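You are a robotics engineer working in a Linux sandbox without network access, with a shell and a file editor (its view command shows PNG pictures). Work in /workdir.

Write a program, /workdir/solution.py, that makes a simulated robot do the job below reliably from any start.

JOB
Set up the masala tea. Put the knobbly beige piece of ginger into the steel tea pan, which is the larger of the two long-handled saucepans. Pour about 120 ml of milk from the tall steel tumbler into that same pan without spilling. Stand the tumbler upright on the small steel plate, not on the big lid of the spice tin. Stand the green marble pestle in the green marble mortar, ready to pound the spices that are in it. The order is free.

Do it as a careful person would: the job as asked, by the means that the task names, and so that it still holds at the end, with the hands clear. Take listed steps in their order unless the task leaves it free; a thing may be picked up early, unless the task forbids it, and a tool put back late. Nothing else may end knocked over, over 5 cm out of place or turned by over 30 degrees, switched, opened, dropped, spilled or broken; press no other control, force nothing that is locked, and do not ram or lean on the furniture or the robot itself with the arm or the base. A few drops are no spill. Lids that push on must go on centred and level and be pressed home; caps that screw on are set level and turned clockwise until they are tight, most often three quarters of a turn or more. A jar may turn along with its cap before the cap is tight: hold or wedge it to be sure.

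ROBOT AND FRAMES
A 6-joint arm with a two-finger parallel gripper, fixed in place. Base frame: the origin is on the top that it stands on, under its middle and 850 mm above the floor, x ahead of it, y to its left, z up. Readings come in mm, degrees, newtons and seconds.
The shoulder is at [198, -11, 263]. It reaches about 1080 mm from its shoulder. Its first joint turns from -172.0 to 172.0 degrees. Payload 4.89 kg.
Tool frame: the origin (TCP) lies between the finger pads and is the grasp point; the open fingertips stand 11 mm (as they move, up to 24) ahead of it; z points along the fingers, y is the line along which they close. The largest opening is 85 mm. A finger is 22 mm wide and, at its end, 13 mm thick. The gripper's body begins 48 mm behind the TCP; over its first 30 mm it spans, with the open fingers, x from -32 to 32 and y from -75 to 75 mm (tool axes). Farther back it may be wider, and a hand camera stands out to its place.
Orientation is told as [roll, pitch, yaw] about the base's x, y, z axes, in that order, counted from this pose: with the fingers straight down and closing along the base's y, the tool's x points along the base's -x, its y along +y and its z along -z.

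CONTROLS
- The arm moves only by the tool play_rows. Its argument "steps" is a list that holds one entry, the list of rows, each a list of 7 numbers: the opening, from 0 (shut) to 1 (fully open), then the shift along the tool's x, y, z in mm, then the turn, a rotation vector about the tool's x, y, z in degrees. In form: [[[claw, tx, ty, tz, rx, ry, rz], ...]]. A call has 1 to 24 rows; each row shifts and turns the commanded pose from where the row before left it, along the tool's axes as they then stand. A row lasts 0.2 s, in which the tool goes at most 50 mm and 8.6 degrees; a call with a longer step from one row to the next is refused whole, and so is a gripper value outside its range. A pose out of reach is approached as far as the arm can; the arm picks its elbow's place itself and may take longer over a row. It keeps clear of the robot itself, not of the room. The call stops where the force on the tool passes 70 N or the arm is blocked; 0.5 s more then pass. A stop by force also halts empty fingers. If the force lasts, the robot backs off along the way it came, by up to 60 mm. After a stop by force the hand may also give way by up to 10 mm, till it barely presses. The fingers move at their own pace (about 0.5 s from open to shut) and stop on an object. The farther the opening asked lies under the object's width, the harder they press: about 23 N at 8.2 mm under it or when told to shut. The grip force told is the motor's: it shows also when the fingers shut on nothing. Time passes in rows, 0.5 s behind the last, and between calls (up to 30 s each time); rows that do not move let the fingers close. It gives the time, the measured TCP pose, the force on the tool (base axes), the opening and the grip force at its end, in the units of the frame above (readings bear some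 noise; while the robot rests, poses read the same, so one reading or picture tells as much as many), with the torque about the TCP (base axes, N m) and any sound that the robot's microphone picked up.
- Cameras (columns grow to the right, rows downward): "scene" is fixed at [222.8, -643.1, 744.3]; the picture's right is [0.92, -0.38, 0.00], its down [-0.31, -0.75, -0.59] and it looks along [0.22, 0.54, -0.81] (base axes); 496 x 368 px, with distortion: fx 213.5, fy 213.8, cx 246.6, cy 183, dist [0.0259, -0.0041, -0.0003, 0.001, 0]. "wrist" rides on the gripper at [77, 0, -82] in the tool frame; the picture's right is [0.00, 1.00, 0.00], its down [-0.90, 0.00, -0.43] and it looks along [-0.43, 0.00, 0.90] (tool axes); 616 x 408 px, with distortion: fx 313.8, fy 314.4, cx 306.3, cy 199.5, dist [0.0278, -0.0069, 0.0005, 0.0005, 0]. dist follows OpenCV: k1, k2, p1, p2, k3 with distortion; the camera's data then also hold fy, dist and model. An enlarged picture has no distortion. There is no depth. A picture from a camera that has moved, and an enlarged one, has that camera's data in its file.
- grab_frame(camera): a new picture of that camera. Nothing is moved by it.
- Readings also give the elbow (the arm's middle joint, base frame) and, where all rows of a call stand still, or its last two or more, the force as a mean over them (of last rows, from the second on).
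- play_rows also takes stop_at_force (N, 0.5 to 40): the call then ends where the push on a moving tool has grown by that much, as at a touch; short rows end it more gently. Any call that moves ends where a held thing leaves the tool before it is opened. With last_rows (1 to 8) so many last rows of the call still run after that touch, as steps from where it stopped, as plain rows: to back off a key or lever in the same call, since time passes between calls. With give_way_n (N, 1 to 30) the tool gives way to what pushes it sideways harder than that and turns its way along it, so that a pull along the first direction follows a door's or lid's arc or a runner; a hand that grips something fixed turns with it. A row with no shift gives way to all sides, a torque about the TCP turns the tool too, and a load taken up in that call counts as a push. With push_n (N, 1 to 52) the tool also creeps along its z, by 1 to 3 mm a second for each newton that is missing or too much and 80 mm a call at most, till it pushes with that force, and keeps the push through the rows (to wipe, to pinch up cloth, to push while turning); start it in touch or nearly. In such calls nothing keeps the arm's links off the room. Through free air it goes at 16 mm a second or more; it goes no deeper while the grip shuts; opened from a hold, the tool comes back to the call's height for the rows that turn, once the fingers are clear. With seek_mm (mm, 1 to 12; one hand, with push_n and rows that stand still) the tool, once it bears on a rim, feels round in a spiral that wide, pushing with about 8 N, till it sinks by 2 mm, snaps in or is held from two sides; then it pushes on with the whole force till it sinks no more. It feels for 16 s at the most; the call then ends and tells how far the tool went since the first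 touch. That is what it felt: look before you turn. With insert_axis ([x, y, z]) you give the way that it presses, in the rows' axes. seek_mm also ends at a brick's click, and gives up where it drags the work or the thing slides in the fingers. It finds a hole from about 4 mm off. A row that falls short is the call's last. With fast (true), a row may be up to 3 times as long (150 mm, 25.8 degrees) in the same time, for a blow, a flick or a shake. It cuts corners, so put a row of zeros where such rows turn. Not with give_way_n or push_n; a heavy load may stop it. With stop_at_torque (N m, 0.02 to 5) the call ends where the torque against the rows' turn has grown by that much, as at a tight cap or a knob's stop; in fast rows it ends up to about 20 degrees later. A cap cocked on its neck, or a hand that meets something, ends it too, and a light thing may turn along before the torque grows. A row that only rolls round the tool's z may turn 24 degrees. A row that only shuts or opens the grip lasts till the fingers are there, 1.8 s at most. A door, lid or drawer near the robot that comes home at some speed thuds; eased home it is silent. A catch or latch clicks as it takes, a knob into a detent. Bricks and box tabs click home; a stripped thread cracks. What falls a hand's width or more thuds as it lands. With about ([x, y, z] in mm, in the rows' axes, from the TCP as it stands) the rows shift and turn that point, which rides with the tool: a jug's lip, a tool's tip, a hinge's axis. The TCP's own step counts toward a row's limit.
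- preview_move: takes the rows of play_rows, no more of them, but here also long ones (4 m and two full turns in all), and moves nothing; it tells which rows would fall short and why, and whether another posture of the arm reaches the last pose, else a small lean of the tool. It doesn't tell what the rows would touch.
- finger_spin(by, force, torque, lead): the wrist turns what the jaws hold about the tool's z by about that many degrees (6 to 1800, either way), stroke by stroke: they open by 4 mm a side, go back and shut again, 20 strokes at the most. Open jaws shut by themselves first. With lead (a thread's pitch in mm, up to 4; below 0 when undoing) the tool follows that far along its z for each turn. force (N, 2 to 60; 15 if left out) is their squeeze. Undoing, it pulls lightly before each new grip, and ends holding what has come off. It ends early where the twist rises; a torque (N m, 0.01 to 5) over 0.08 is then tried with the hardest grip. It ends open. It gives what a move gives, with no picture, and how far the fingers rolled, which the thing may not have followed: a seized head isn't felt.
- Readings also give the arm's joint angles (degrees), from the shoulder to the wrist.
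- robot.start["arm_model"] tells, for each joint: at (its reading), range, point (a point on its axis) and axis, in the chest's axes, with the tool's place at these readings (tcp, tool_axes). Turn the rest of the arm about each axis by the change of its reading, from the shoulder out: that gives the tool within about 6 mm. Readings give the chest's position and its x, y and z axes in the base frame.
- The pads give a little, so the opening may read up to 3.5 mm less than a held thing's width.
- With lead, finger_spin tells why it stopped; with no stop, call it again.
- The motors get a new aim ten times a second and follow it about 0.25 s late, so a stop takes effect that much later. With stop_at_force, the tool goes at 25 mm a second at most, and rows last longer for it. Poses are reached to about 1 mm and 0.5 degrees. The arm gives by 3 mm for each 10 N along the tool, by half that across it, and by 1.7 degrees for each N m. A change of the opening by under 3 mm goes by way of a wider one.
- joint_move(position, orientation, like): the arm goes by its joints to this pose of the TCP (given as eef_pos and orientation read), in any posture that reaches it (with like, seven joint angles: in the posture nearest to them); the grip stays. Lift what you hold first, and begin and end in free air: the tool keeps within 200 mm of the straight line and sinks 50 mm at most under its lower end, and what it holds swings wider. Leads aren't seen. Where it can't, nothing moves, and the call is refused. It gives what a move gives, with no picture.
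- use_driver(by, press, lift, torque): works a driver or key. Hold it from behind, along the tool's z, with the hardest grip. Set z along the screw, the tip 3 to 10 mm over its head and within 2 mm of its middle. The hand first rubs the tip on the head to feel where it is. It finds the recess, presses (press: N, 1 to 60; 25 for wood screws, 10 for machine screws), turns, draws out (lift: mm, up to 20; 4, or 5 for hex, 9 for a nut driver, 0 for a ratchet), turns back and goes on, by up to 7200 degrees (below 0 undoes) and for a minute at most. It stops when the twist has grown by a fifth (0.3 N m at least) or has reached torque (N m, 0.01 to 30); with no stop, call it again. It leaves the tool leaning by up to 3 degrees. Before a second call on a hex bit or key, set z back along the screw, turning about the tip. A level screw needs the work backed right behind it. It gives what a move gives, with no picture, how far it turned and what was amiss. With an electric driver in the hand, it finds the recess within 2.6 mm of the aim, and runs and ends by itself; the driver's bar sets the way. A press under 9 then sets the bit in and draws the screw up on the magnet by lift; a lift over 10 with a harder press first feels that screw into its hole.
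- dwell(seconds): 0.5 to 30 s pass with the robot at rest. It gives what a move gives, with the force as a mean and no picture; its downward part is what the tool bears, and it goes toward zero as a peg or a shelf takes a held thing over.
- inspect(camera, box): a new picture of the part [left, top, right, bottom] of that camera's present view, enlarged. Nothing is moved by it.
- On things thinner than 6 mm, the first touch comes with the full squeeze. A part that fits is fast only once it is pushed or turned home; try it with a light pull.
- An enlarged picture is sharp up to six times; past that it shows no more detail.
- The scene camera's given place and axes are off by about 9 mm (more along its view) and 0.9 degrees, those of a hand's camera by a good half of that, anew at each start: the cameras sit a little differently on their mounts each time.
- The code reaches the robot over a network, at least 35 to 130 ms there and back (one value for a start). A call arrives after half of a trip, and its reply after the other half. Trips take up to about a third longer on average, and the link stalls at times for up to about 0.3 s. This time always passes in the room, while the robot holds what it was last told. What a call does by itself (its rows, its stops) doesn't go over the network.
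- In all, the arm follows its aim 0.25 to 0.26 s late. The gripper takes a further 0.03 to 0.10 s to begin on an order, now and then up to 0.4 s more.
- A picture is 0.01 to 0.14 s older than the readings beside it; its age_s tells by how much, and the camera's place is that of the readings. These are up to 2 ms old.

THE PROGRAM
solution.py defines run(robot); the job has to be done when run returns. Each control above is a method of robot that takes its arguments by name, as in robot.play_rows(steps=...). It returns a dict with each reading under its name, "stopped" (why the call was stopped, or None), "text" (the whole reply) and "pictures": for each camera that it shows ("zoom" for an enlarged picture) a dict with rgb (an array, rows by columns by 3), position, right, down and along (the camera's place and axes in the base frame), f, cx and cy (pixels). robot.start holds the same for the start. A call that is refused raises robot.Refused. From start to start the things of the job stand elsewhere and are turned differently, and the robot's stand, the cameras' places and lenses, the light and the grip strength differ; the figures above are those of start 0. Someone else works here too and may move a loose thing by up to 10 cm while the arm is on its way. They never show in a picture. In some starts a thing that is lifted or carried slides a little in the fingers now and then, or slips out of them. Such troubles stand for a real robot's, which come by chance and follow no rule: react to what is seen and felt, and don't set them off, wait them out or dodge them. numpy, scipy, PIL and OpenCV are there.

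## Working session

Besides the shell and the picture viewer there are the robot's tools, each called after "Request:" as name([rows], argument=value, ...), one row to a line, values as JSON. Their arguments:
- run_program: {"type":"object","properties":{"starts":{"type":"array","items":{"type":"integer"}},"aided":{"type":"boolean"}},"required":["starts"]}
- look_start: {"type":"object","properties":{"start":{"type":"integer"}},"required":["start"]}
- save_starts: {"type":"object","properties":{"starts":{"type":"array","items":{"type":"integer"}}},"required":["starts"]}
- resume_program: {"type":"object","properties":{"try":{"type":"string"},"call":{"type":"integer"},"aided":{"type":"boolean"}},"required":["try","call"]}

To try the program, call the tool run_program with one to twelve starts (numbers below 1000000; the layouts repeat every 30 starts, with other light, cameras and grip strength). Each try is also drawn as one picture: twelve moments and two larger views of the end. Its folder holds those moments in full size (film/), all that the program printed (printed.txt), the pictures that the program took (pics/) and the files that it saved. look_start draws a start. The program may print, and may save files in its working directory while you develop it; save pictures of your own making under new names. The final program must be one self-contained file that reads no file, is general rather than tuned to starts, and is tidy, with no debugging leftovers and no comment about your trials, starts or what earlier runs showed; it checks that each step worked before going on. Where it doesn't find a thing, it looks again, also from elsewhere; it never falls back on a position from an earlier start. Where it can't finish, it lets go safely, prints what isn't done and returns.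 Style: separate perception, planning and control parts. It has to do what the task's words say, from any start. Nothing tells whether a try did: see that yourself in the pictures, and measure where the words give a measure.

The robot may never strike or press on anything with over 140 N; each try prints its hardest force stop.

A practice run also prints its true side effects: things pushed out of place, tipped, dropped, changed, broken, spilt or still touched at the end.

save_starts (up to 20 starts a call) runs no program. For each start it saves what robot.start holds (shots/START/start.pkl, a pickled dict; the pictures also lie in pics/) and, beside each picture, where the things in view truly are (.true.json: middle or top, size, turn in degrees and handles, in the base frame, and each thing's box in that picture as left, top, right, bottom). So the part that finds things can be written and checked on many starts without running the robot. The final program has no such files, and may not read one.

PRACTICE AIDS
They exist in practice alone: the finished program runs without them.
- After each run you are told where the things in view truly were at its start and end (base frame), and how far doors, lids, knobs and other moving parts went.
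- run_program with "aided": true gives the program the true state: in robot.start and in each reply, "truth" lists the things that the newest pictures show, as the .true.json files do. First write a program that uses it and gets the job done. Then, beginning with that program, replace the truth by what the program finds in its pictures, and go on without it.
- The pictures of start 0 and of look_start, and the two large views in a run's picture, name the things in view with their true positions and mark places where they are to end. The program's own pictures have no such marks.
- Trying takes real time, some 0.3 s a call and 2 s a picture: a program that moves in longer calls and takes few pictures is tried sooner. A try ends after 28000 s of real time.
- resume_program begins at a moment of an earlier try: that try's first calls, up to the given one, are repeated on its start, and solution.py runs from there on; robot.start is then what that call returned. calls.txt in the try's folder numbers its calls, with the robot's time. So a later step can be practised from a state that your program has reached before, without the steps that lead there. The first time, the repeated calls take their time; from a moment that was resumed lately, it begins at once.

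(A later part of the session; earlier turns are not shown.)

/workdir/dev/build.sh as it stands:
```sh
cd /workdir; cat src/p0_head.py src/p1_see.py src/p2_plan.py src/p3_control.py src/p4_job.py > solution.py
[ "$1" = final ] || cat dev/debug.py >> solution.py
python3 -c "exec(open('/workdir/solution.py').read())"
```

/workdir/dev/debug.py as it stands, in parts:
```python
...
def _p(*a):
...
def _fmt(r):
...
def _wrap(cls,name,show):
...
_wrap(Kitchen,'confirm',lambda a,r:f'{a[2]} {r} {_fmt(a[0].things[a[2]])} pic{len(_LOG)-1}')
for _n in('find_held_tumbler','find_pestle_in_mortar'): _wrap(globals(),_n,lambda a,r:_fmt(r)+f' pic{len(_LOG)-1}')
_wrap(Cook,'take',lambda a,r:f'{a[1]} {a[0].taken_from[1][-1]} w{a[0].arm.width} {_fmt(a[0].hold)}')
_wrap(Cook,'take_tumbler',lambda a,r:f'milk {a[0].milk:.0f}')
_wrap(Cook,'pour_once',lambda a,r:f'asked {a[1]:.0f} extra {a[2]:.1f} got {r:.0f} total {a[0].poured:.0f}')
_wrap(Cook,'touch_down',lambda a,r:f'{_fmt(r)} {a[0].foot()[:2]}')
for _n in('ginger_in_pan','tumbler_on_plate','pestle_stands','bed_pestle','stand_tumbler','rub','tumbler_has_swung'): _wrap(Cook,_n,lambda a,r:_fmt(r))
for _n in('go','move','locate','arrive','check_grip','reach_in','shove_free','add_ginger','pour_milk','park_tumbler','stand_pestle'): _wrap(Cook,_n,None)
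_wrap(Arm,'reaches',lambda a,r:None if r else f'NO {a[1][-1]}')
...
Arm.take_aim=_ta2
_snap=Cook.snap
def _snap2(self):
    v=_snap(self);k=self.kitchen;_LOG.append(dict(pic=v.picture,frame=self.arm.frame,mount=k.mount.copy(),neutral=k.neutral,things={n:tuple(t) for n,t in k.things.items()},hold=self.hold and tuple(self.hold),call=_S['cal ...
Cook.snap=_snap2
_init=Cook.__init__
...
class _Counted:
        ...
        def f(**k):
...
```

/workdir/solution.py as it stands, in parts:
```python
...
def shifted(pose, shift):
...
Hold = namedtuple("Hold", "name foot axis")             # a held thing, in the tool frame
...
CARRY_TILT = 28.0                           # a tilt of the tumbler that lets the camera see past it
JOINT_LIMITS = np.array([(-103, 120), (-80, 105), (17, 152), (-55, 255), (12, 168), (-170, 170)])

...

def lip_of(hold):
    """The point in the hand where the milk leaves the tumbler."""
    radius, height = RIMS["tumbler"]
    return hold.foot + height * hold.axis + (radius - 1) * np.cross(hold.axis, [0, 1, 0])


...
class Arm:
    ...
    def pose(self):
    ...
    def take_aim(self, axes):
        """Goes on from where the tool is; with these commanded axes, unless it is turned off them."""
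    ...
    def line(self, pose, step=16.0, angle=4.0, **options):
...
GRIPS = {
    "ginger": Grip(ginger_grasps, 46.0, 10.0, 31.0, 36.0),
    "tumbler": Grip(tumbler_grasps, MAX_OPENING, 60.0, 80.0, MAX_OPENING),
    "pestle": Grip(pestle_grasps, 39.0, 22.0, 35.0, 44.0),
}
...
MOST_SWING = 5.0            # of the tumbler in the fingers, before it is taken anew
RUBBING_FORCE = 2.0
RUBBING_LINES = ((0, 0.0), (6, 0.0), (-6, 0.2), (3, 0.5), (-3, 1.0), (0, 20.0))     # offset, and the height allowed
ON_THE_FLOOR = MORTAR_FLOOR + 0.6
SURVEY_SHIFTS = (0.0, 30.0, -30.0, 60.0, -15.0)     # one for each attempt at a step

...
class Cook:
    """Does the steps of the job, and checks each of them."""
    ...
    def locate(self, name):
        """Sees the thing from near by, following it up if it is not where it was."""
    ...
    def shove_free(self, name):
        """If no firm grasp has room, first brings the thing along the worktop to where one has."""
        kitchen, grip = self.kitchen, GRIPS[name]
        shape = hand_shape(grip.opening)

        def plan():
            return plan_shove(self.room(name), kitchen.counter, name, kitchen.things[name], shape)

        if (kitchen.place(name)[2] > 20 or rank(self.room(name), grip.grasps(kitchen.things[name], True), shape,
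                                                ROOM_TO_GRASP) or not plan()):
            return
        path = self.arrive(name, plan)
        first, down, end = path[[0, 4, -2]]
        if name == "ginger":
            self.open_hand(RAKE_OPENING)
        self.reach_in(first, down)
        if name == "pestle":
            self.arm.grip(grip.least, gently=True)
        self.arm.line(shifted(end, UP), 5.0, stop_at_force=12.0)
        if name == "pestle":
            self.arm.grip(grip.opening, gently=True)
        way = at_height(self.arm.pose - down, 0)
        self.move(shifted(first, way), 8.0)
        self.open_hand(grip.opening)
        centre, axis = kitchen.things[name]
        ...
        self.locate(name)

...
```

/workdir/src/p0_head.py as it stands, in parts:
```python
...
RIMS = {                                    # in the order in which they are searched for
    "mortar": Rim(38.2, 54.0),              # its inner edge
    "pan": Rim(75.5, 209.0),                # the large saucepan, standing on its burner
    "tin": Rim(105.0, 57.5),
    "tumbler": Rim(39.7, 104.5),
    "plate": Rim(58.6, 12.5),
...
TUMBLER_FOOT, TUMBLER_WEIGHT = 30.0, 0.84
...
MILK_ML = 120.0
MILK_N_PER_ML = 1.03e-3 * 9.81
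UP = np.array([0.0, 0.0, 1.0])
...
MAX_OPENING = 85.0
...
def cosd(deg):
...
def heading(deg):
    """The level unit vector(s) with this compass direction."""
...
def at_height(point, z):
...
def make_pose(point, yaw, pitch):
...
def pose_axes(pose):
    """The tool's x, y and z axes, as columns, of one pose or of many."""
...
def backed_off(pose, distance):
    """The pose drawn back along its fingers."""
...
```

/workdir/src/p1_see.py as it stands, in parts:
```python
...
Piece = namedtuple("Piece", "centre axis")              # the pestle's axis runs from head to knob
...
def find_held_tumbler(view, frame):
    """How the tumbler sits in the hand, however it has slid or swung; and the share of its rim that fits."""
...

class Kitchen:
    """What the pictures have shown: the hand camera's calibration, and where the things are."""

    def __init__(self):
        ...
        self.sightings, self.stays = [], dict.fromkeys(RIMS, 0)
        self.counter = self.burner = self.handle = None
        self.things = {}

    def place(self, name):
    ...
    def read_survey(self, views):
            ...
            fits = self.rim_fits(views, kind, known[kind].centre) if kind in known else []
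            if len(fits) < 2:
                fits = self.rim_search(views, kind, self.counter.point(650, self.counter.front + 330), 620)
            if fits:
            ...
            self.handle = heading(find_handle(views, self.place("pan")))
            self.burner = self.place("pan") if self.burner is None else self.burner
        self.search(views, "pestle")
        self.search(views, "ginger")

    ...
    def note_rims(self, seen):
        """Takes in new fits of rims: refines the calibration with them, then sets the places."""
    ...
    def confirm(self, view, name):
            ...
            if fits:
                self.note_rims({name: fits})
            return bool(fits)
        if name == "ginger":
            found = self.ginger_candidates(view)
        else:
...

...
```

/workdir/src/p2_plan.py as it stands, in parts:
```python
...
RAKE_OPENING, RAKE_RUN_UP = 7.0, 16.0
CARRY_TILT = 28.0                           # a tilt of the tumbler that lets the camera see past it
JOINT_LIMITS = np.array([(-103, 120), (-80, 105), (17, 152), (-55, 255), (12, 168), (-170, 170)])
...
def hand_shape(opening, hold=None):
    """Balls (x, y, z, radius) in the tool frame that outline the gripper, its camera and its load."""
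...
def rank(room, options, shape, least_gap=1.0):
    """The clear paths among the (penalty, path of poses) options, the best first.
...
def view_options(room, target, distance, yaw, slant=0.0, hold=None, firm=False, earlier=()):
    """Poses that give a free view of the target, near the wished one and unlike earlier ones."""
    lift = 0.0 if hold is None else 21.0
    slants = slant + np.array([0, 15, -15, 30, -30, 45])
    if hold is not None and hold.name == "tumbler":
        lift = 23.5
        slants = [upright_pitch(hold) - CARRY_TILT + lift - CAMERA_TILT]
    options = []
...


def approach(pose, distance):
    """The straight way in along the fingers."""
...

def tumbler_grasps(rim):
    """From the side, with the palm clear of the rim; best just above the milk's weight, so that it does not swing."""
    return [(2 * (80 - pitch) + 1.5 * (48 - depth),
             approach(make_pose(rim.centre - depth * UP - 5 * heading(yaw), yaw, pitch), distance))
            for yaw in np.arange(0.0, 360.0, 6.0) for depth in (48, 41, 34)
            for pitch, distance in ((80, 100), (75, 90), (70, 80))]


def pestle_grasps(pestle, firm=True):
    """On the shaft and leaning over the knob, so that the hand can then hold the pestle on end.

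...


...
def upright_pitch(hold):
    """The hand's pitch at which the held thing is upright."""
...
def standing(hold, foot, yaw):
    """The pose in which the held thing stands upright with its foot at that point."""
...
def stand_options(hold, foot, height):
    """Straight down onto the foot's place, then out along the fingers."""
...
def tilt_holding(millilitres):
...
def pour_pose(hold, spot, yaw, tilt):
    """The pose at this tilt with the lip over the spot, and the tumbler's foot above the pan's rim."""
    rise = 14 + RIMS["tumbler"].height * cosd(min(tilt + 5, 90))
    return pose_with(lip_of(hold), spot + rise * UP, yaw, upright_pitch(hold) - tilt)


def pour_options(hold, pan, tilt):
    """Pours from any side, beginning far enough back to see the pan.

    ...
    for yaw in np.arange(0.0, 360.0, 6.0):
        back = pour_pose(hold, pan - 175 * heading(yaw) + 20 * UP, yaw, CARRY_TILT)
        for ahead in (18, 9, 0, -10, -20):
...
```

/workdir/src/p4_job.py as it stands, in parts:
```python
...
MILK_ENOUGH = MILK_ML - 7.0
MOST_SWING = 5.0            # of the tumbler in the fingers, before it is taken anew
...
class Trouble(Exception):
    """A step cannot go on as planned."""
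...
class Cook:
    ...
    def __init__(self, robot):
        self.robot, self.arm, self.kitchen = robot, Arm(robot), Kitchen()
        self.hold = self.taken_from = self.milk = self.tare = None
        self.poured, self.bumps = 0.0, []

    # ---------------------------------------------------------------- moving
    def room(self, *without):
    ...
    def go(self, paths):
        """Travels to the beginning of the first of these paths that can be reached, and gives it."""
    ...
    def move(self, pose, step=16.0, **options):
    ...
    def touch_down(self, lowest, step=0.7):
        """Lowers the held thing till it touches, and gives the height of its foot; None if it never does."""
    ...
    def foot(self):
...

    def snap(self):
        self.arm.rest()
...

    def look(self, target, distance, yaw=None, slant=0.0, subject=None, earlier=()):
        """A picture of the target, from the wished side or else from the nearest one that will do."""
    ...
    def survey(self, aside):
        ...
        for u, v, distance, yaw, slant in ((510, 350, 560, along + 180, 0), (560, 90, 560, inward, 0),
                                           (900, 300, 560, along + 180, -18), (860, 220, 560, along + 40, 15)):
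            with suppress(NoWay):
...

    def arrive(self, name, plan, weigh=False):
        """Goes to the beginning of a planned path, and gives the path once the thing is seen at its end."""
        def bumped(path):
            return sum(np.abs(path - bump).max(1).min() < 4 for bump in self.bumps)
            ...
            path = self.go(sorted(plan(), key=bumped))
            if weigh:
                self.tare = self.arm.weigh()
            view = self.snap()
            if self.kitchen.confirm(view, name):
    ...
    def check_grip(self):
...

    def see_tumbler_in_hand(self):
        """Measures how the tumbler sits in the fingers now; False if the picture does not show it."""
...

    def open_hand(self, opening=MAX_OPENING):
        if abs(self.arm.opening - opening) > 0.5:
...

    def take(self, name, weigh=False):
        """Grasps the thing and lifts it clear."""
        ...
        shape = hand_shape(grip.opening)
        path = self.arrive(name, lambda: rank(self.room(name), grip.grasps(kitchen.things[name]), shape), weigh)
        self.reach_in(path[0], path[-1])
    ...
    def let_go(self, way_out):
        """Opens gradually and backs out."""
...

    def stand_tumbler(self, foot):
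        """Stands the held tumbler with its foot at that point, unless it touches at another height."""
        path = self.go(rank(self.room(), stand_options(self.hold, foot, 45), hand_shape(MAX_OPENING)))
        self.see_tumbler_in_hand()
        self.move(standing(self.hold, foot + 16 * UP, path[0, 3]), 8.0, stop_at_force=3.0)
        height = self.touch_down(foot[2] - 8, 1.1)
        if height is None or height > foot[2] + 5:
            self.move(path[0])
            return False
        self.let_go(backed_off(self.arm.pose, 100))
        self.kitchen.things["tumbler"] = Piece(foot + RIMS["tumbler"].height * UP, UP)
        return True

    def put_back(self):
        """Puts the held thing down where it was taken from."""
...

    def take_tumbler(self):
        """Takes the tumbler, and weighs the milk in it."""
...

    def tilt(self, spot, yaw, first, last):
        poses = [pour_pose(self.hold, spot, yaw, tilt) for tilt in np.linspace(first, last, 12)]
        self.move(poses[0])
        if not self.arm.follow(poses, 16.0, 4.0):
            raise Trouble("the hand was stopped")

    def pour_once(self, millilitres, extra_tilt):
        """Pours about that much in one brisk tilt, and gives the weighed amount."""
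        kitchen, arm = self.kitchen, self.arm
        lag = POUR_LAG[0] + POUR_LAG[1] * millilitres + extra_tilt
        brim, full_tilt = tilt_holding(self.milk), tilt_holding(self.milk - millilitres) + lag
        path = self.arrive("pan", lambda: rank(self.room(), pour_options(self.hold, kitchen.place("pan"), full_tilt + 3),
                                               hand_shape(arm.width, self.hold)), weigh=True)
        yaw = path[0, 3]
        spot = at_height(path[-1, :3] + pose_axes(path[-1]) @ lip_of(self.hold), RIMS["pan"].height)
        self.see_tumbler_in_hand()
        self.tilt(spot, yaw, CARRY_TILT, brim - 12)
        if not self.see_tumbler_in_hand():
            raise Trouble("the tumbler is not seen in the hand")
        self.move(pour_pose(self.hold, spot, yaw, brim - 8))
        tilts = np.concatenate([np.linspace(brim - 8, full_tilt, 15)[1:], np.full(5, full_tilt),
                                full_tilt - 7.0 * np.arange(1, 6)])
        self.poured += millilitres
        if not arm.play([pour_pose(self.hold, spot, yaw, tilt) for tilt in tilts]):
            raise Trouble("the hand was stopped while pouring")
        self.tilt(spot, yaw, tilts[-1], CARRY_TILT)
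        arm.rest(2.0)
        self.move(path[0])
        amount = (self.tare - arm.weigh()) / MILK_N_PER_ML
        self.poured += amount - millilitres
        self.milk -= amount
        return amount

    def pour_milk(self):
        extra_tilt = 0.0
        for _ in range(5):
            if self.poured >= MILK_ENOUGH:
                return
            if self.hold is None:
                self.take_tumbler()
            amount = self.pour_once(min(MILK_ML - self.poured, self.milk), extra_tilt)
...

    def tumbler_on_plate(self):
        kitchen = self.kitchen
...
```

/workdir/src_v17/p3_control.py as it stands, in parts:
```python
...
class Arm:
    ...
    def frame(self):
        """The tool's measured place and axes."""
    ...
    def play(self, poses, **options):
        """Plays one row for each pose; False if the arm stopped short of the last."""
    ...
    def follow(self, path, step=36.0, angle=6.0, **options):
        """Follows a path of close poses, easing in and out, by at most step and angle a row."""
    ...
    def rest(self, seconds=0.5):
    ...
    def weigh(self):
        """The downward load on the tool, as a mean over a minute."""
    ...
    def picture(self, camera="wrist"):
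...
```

```bash
cd /workdir; export OMP_NUM_THREADS=1 OPENBLAS_NUM_THREADS=1; python3 - <<'E'
def cut(a,b,new):
    global s
    i=s.index(a);s=s[:i]+new+s[s.index(b,i):]
def rep(a,b):
    global s
    assert a in s,a
    s=s.replace(a,b)
p='/workdir/src/p1_see.py';s=open(p).read()
rep('''        self.counter = self.burner = self.handle = None
''','''        self.counter = self.burner = self.handle = None
        self.burner_is_sure = False
''')
rep('''            if len(fits) < 2:
                fits = self.rim_search''','''            if sum(fit.support for _, fit in fits) < 0.8:
                fits = self.rim_search''')
rep('''            self.burner = self.place("pan") if self.burner is None else self.burner
''','''            self.burner = self.burner if self.burner_is_sure else self.place("pan")
''')
rep('''                self.note_rims({name: fits})
''','''                self.note_rims({name: fits})
                if name == "pan" and not self.burner_is_sure:
                    self.burner, self.burner_is_sure = self.place("pan"), True
''')
rep('''class Kitchen:''','''class MilkGauge:
    """The amounts of milk, from all weighings of the empty hand and of the held tumbler."""

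    def __init__(self):
        self.empty, self.held, self.full = [], [], None

    def begin_pour(self):
        self.full = np.mean(self.held) if self.full is None else self.full
        self.held = []

    @property
    def left(self):
        return (np.mean(self.held) - np.mean(self.empty) - TUMBLER_WEIGHT) / MILK_N_PER_ML

    @property
    def poured(self):
        return 0.0 if self.full is None else (self.full - np.mean(self.held)) / MILK_N_PER_ML


class Kitchen:''')
open(p,'w').write(s)

p='/workdir/src/p2_plan.py';s=open(p).read()
cut('def tumbler_grasps','def pestle_grasps','''def tumbler_grasps(rim):
    """From the side, well above the milk's weight, with the palm just clear of the rim."""
    point = rim.centre - TUMBLER_GRASP * UP
    return [(2 * (80 - pitch), approach(make_pose(point - 5 * heading(yaw), yaw, pitch), distance))
            for yaw in np.arange(0.0, 360.0, 6.0) for pitch, distance in ((80, 100), (75, 90), (70, 80))]


''')
rep("CARRY_TILT = 28.0 ","TUMBLER_GRASP = 36.0                        # how far under its rim the tumbler is held\nCARRY_TILT = 28.0 ")
rep('''    lift = 0.0 if hold is None else 21.0''','''    lift = 0.0 if hold is None else 22.0''')
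rep("        lift = 23.5\n","")
rep("pan - 175 * heading(yaw)","pan - 170 * heading(yaw)")
rep('''    rise = 14 + RIMS["tumbler"].height * cosd(min(tilt + 5, 90))''','''    rise = 14 + (RIMS["tumbler"].height + 10) * cosd(min(tilt + 5, 90))''')
open(p,'w').write(s)

p='/workdir/src/p4_job.py';s=open(p).read()
rep('''        self.hold = self.taken_from = self.milk = self.tare = None
        self.poured, self.bumps = 0.0, []
''','''        self.milk = MilkGauge()
        self.hold = self.taken_from = None
        self.bumps = []
''')
cut('    def snap(self)','    def look(','''    def view(self):
        self.arm.rest()
        self.check_grip()
        return self.kitchen.view(self.arm.picture(), self.arm.frame[1])

    def snap(self):
        """A picture at rest. A held tumbler has to show in it, not far from where it was gripped."""
        view = self.view()
        if self.hold is not None and self.hold.name == "tumbler":
            if not self.track_tumbler(view) or abs(tumbler_slide(self.hold)) > MOST_SLIDE:
                raise Trouble("the tumbler has slid in the fingers")
        return view

''')
rep("(860, 220, 560, along + 40, 15)","(890, 270, 580, along + 35, 22)")
rep('''    def arrive(self, name, plan, weigh=False):
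        """Goes to the beginning of a planned path, and gives the path once the thing is seen at its end."""
''','''    def arrive(self, name, plan, loads=None):
        """Goes to the beginning of a planned path, and gives the path once the thing is seen at its end.

        Paths on which the hand has touched something come last. If loads is a list, a weighing is added to it.
        """
''')
rep('''            if weigh:
                self.tare = self.arm.weigh()
''','''            if loads is not None:
                loads.append(self.arm.weigh())
''')
cut('    def see_tumbler_in_hand','    def open_hand','''    def track_tumbler(self, view):
        """Takes from the picture how the tumbler sits in the fingers now; False if it does not show that."""
        hold, support = find_held_tumbler(view, self.arm.frame)
        if support > 0.6:
            self.hold = hold
        return support > 0.6

''')
rep("def take(self, name, weigh=False):","def take(self, name, loads=None):")
rep("shape), weigh)","shape), loads)")
cut('    def stand_tumbler','    def put_back','''    def stand_tumbler(self, foot):
        """Stands the held tumbler with its foot at that point, unless it touches at another height."""
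        path = self.go(rank(self.room(), stand_options(self.hold, foot, 45), hand_shape(MAX_OPENING)))
        above, below = (5, 8) if self.track_tumbler(self.view()) else (20, 40)
        self.move(standing(self.hold, foot + (above + 11) * UP, path[0, 3]), 8.0, stop_at_force=3.0)
        height = self.touch_down(foot[2] - below, 1.1)
        if height is None or height > foot[2] + above:
            self.move(path[0])
            return False
        self.let_go(backed_off(self.arm.pose, 100))
        self.kitchen.things["tumbler"] = Piece(foot + RIMS["tumbler"].height * UP, UP)
        return True

''')
cut('    def take_tumbler','    def tumbler_on_plate','''    def tilt(self, spot, yaw, first, last):
        poses = [pour_pose(self.hold, spot, yaw, tilt) for tilt in np.linspace(first, last, 12)]
        self.move(poses[0])
        if not self.arm.follow(poses, 16.0, 4.0):
            raise Trouble("the hand was stopped")

    def pour_once(self, extra_tilt):
        """Pours about what is still missing, in one brisk tilt, and weighs what is left."""
        kitchen, arm, milk = self.kitchen, self.arm, self.milk
        most_tilt = pouring_tilt(milk.left, MILK_ML - milk.poured) + extra_tilt + 3
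        path = self.arrive("pan", lambda: rank(self.room(), pour_options(self.hold, kitchen.place("pan"), most_tilt),
                                               hand_shape(arm.width, self.hold)), milk.held)
        if milk.poured >= MILK_ENOUGH:
            return
        if abs(upright_pitch(self.hold) - self.taken_from[1][-1, 4]) > MOST_SWING:
            raise Trouble("the tumbler has swung in the fingers")
        brim, full_tilt = tilt_holding(milk.left), pouring_tilt(milk.left, MILK_ML - milk.poured) + extra_tilt
        spot, yaw = at_height(path[-1, :3] + pose_axes(path[-1]) @ self.planned_lip, RIMS["pan"].height), path[0, 3]
        self.tilt(spot, yaw, CARRY_TILT, brim - 12)
        self.snap()
        self.move(pour_pose(self.hold, spot, yaw, brim - 8))
        tilts = np.concatenate([np.linspace(brim - 8, full_tilt, 15)[1:], np.full(5, full_tilt),
                                full_tilt - 7.0 * np.arange(1, 6)])
        milk.begin_pour()
        if not arm.play([pour_pose(self.hold, spot, yaw, tilt) for tilt in tilts]):
            raise Trouble("the hand was stopped while pouring")
        self.tilt(spot, yaw, tilts[-1], CARRY_TILT)
        arm.rest(2.0)
        self.move(path[0])
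        milk.held.append(arm.weigh())
        if abs(milk.poured - MILK_ENOUGH) < 4:
            milk.held.append(arm.weigh())

    def pour_milk(self):
        milk, extra_tilt = self.milk, 0.0
        self.take("tumbler", milk.empty)
        milk.held.append(self.arm.weigh())
        self.snap()
        for _ in range(5):
            before = milk.poured
            if before >= MILK_ENOUGH:
                return
            self.pour_once(extra_tilt)
            extra_tilt += 1.0 * (milk.poured - before < 4)
        if milk.poured < MILK_ENOUGH:
            raise Trouble("too little milk came out")

''')
open(p,'w').write(s)
E
grep -n "POUR_LAG\|MOST_SWING" src/*
```

```text
src/p4_job.py:12:POUR_LAG = (0.8, 0.014)     # the tilt that a brisk pour needs beyond the brim-full one: degrees, and more for each ml
src/p4_job.py:14:MOST_SWING = 5.0            # of the tumbler in the fingers, before it is taken anew
src/p4_job.py:325:        if abs(upright_pitch(self.hold) - self.taken_from[1][-1, 4]) > MOST_SWING:
```

```bash
cd /workdir; export OMP_NUM_THREADS=1 OPENBLAS_NUM_THREADS=1; cat > dev/ed.py <<'E'
class F:
    def __init__(s,n): s.p='/workdir/src/'+{0:'p0_head',1:'p1_see',2:'p2_plan',3:'p3_control',4:'p4_job'}[n]+'.py' if isinstance(n,int) else n;s.s=open(s.p).read()
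    def cut(s,a,b,new): i=s.s.index(a);s.s=s.s[:i]+new+s.s[s.s.index(b,i):]
    def rep(s,a,b):
        assert a in s.s,a
        s.s=s.s.replace(a,b)
    def __enter__(s): return s
    def __exit__(s,t,*a):
        if t is None: open(s.p,'w').write(s.s)
E
cd dev; python3 - <<'E'
from ed import F
with F(2) as f:
    f.rep("JOINT_LIMITS =","""STAND_BACK = 170.0                          # how far short of the pan the tumbler waits
POUR_LAG = (0.8, 0.014)                     # a brisk pour's tilt beyond the brim-full one, and more for each ml
JOINT_LIMITS =""")
    f.rep("pan - 170 * heading(yaw)","pan - STAND_BACK * heading(yaw)")
    f.rep('''def lip_of(hold):''','''def pouring_tilt(held, wanted):
    """The tilt at which a brisk pour lets out the wanted part of the millilitres held."""
    return tilt_holding(held - wanted) + POUR_LAG[0] + POUR_LAG[1] * wanted


def tumbler_slide(hold):
    """How far the tumbler has slid up in the fingers."""
    return hold.foot @ hold.axis + RIMS["tumbler"].height - TUMBLER_GRASP


def lip_of(hold):''')
    f.s=f.s.rstrip('\n')+'''


def pour_spot(path, pan):
    """The point, level with the pan's rim, over which one of those pours keeps the lip."""
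    return pan + at_height(path[3] - path[0], 0) - STAND_BACK * heading(path[0, 3])
'''
with F(4) as f:
    f.cut("POUR_LAG =","MILK_ENOUGH","")
    f.cut("MOST_SWING =","RUBBING_FORCE","MOST_SLIDE, MOST_SWING = 14.0, 5.0      # of the tumbler in the fingers, before it is taken anew\n")
    f.cut("        spot, yaw = at_height(path[-1","        self.tilt(spot, yaw, CARRY","        spot, yaw = pour_spot(path, kitchen.place(\"pan\")), path[0, 3]\n")
    f.rep('''        kitchen, grip = self.kitchen, GRIPS[name]
        self.locate(name)
''','''        kitchen, grip = self.kitchen, GRIPS[name]
        if self.hold is not None:
            raise Trouble("the hand is not free")
        self.locate(name)
''')
    f.rep("SURVEY_SHIFTS = (0.0, 30.0, -30.0, 60.0, -15.0)     #","SURVEY_SHIFTS = (0.0, 20.0, -20.0, 40.0, 10.0, -10.0, 30.0)     #")
with F('/workdir/dev/debug.py') as f:
    f.cut("_wrap(Cook,'take_tumbler'","_wrap(Cook,'touch_down'","_wrap(Cook,'pour_once',lambda a,r:f'extra {a[1]:.1f} poured {a[0].milk.poured:.0f} left {a[0].milk.left:.0f}')\n")
    f.rep(",'tumbler_has_swung'","")
    f.rep("_snap=Cook.snap","_snap=Cook.view");f.rep("Cook.snap=_snap2","Cook.view=_snap2")
    f.rep("for _n in('go','move',","for _n in('snap','go','move',")
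    f.rep("_fmt(r)+f' pic{len(_LOG)-1}')","_fmt(r)+f' pic{len(_LOG)-1} w{_S[\"cook\"].arm.width}')")
E
cd ..; sh dev/build.sh; grep -n "" runs/018_start141/calls.txt | sed -n 205,216p; cat > dev/x_rub.py <<'E'

def _run(robot):
    c=Cook(robot);a=c.arm;a.opening=0.
    mortar=np.array([345.3,-424.6,54.]);foot=np.array([342.4,-411.9,21.14]);P,A=a.frame
    yaw=a.pose[3];c.hold=Hold('pestle',A.T@(foot-P),A.T@UP)
    def show(t): a.rest(3.);_p(t,c.foot()-at_height(mortar,0),a.reading['mean force'])
    show('start')
    if MODE=='press':
        for k in range(STEPS):
            a.take_aim(a.aim[1]);a.play([a.pose]*10,push_n=PUSH,insert_axis=(a.frame[1].T@-UP).tolist());show('press')
    a.take_aim(a.aim[1]);a.line(shifted(a.pose,10*UP));show('free')
E
(cat dev/x_rub.py; echo "MODE,STEPS,PUSH='press',2,6.0") >> solution.py; grep -E "confirm mortar|touch_down" runs/018_start141/dbg.txt
```

```text
205:205 560.4 s play_rows
206:206 561.6 s play_rows
207:207 562.7 s dwell
208:208 563.8 s play_rows
209:209 564.9 s dwell
210:210 566.4 s play_rows
211:211 569.7 s play_rows
212:212 573.3 s play_rows
213:213 574.4 s dwell
214:214 577.7 s play_rows
215:215 578.8 s dwell
216:216 582.1 s play_rows
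[147] touch_down 4.32 [ 349.2 -148.3]
[202] confirm mortar True [ 346.1 -424.8   54. ] az0 el90 pic32
[207] touch_down 55.52 [ 299.7 -426.5]
[213] touch_down 21.14 [ 342.4 -411.9]
[226] touch_down 20.96 [ 352.8 -411.5]
[244] confirm mortar True [ 346.  -426.6   54. ] az0 el90 pic33
```

Request:
resume_program(try="018_start141", call=213)

```text
start 141: the program ran to its end; ended at 596 s after 8 calls; force stops 0; side effects: pestle is still touched; picture: runs/020_start141/film.png
truly, at the start (base frame, mm): ginger piece middle [604.0, -386.0, 7.0], turned -98.0 degrees; steel tea pan middle [737.0, -425.0, 176.0], turned 135.0 degrees; tall steel tumbler middle [270.0, -289.0, 53.0], turned 37.0 degrees; small steel plate middle [351.0, -148.0, 7.0], turned -171.0 degrees; marble pestle middle [527.0, -478.0, 15.0], turned -89.0 degrees; marble mortar middle [345.0, -424.0, 27.0], turned -167.0 degrees
truly, at the end (base frame, mm): steel tea pan middle [737.0, -425.0, 176.0], turned 135.0 degrees; tall steel tumbler middle [349.0, -148.0, 57.0], turned 36.0 degrees; small steel plate middle [352.0, -148.0, 7.0], turned -171.0 degrees; marble pestle middle [342.0, -412.0, 78.0], turned -85.0 degrees; marble mortar middle [345.0, -424.0, 27.0], turned -167.0 degrees; clove middle [334.0, -431.0, 19.0], turned 7.0 degrees; left burner knob middle [657.0, -593.0, 56.0], turned to 0.0 degrees (shut 0.0, open 165.0); cloves cup middle [569.0, -50.0, 23.0], turned -45.0 degrees; left pan support middle [795.0, -479.0, 103.0], turned -47.0 degrees
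truly, parts that move: left burner knob turns from 0 (shut) to 165 (open) degrees: 0 at the start, 0 to 0 on the way, 0 at the end; right burner knob turns from 0 (shut) to 165 (open) degrees: 0 at the start, 0 to 0 on the way, 0 at the end
calls 8 pics 0 cpu 0 t 595.7
```

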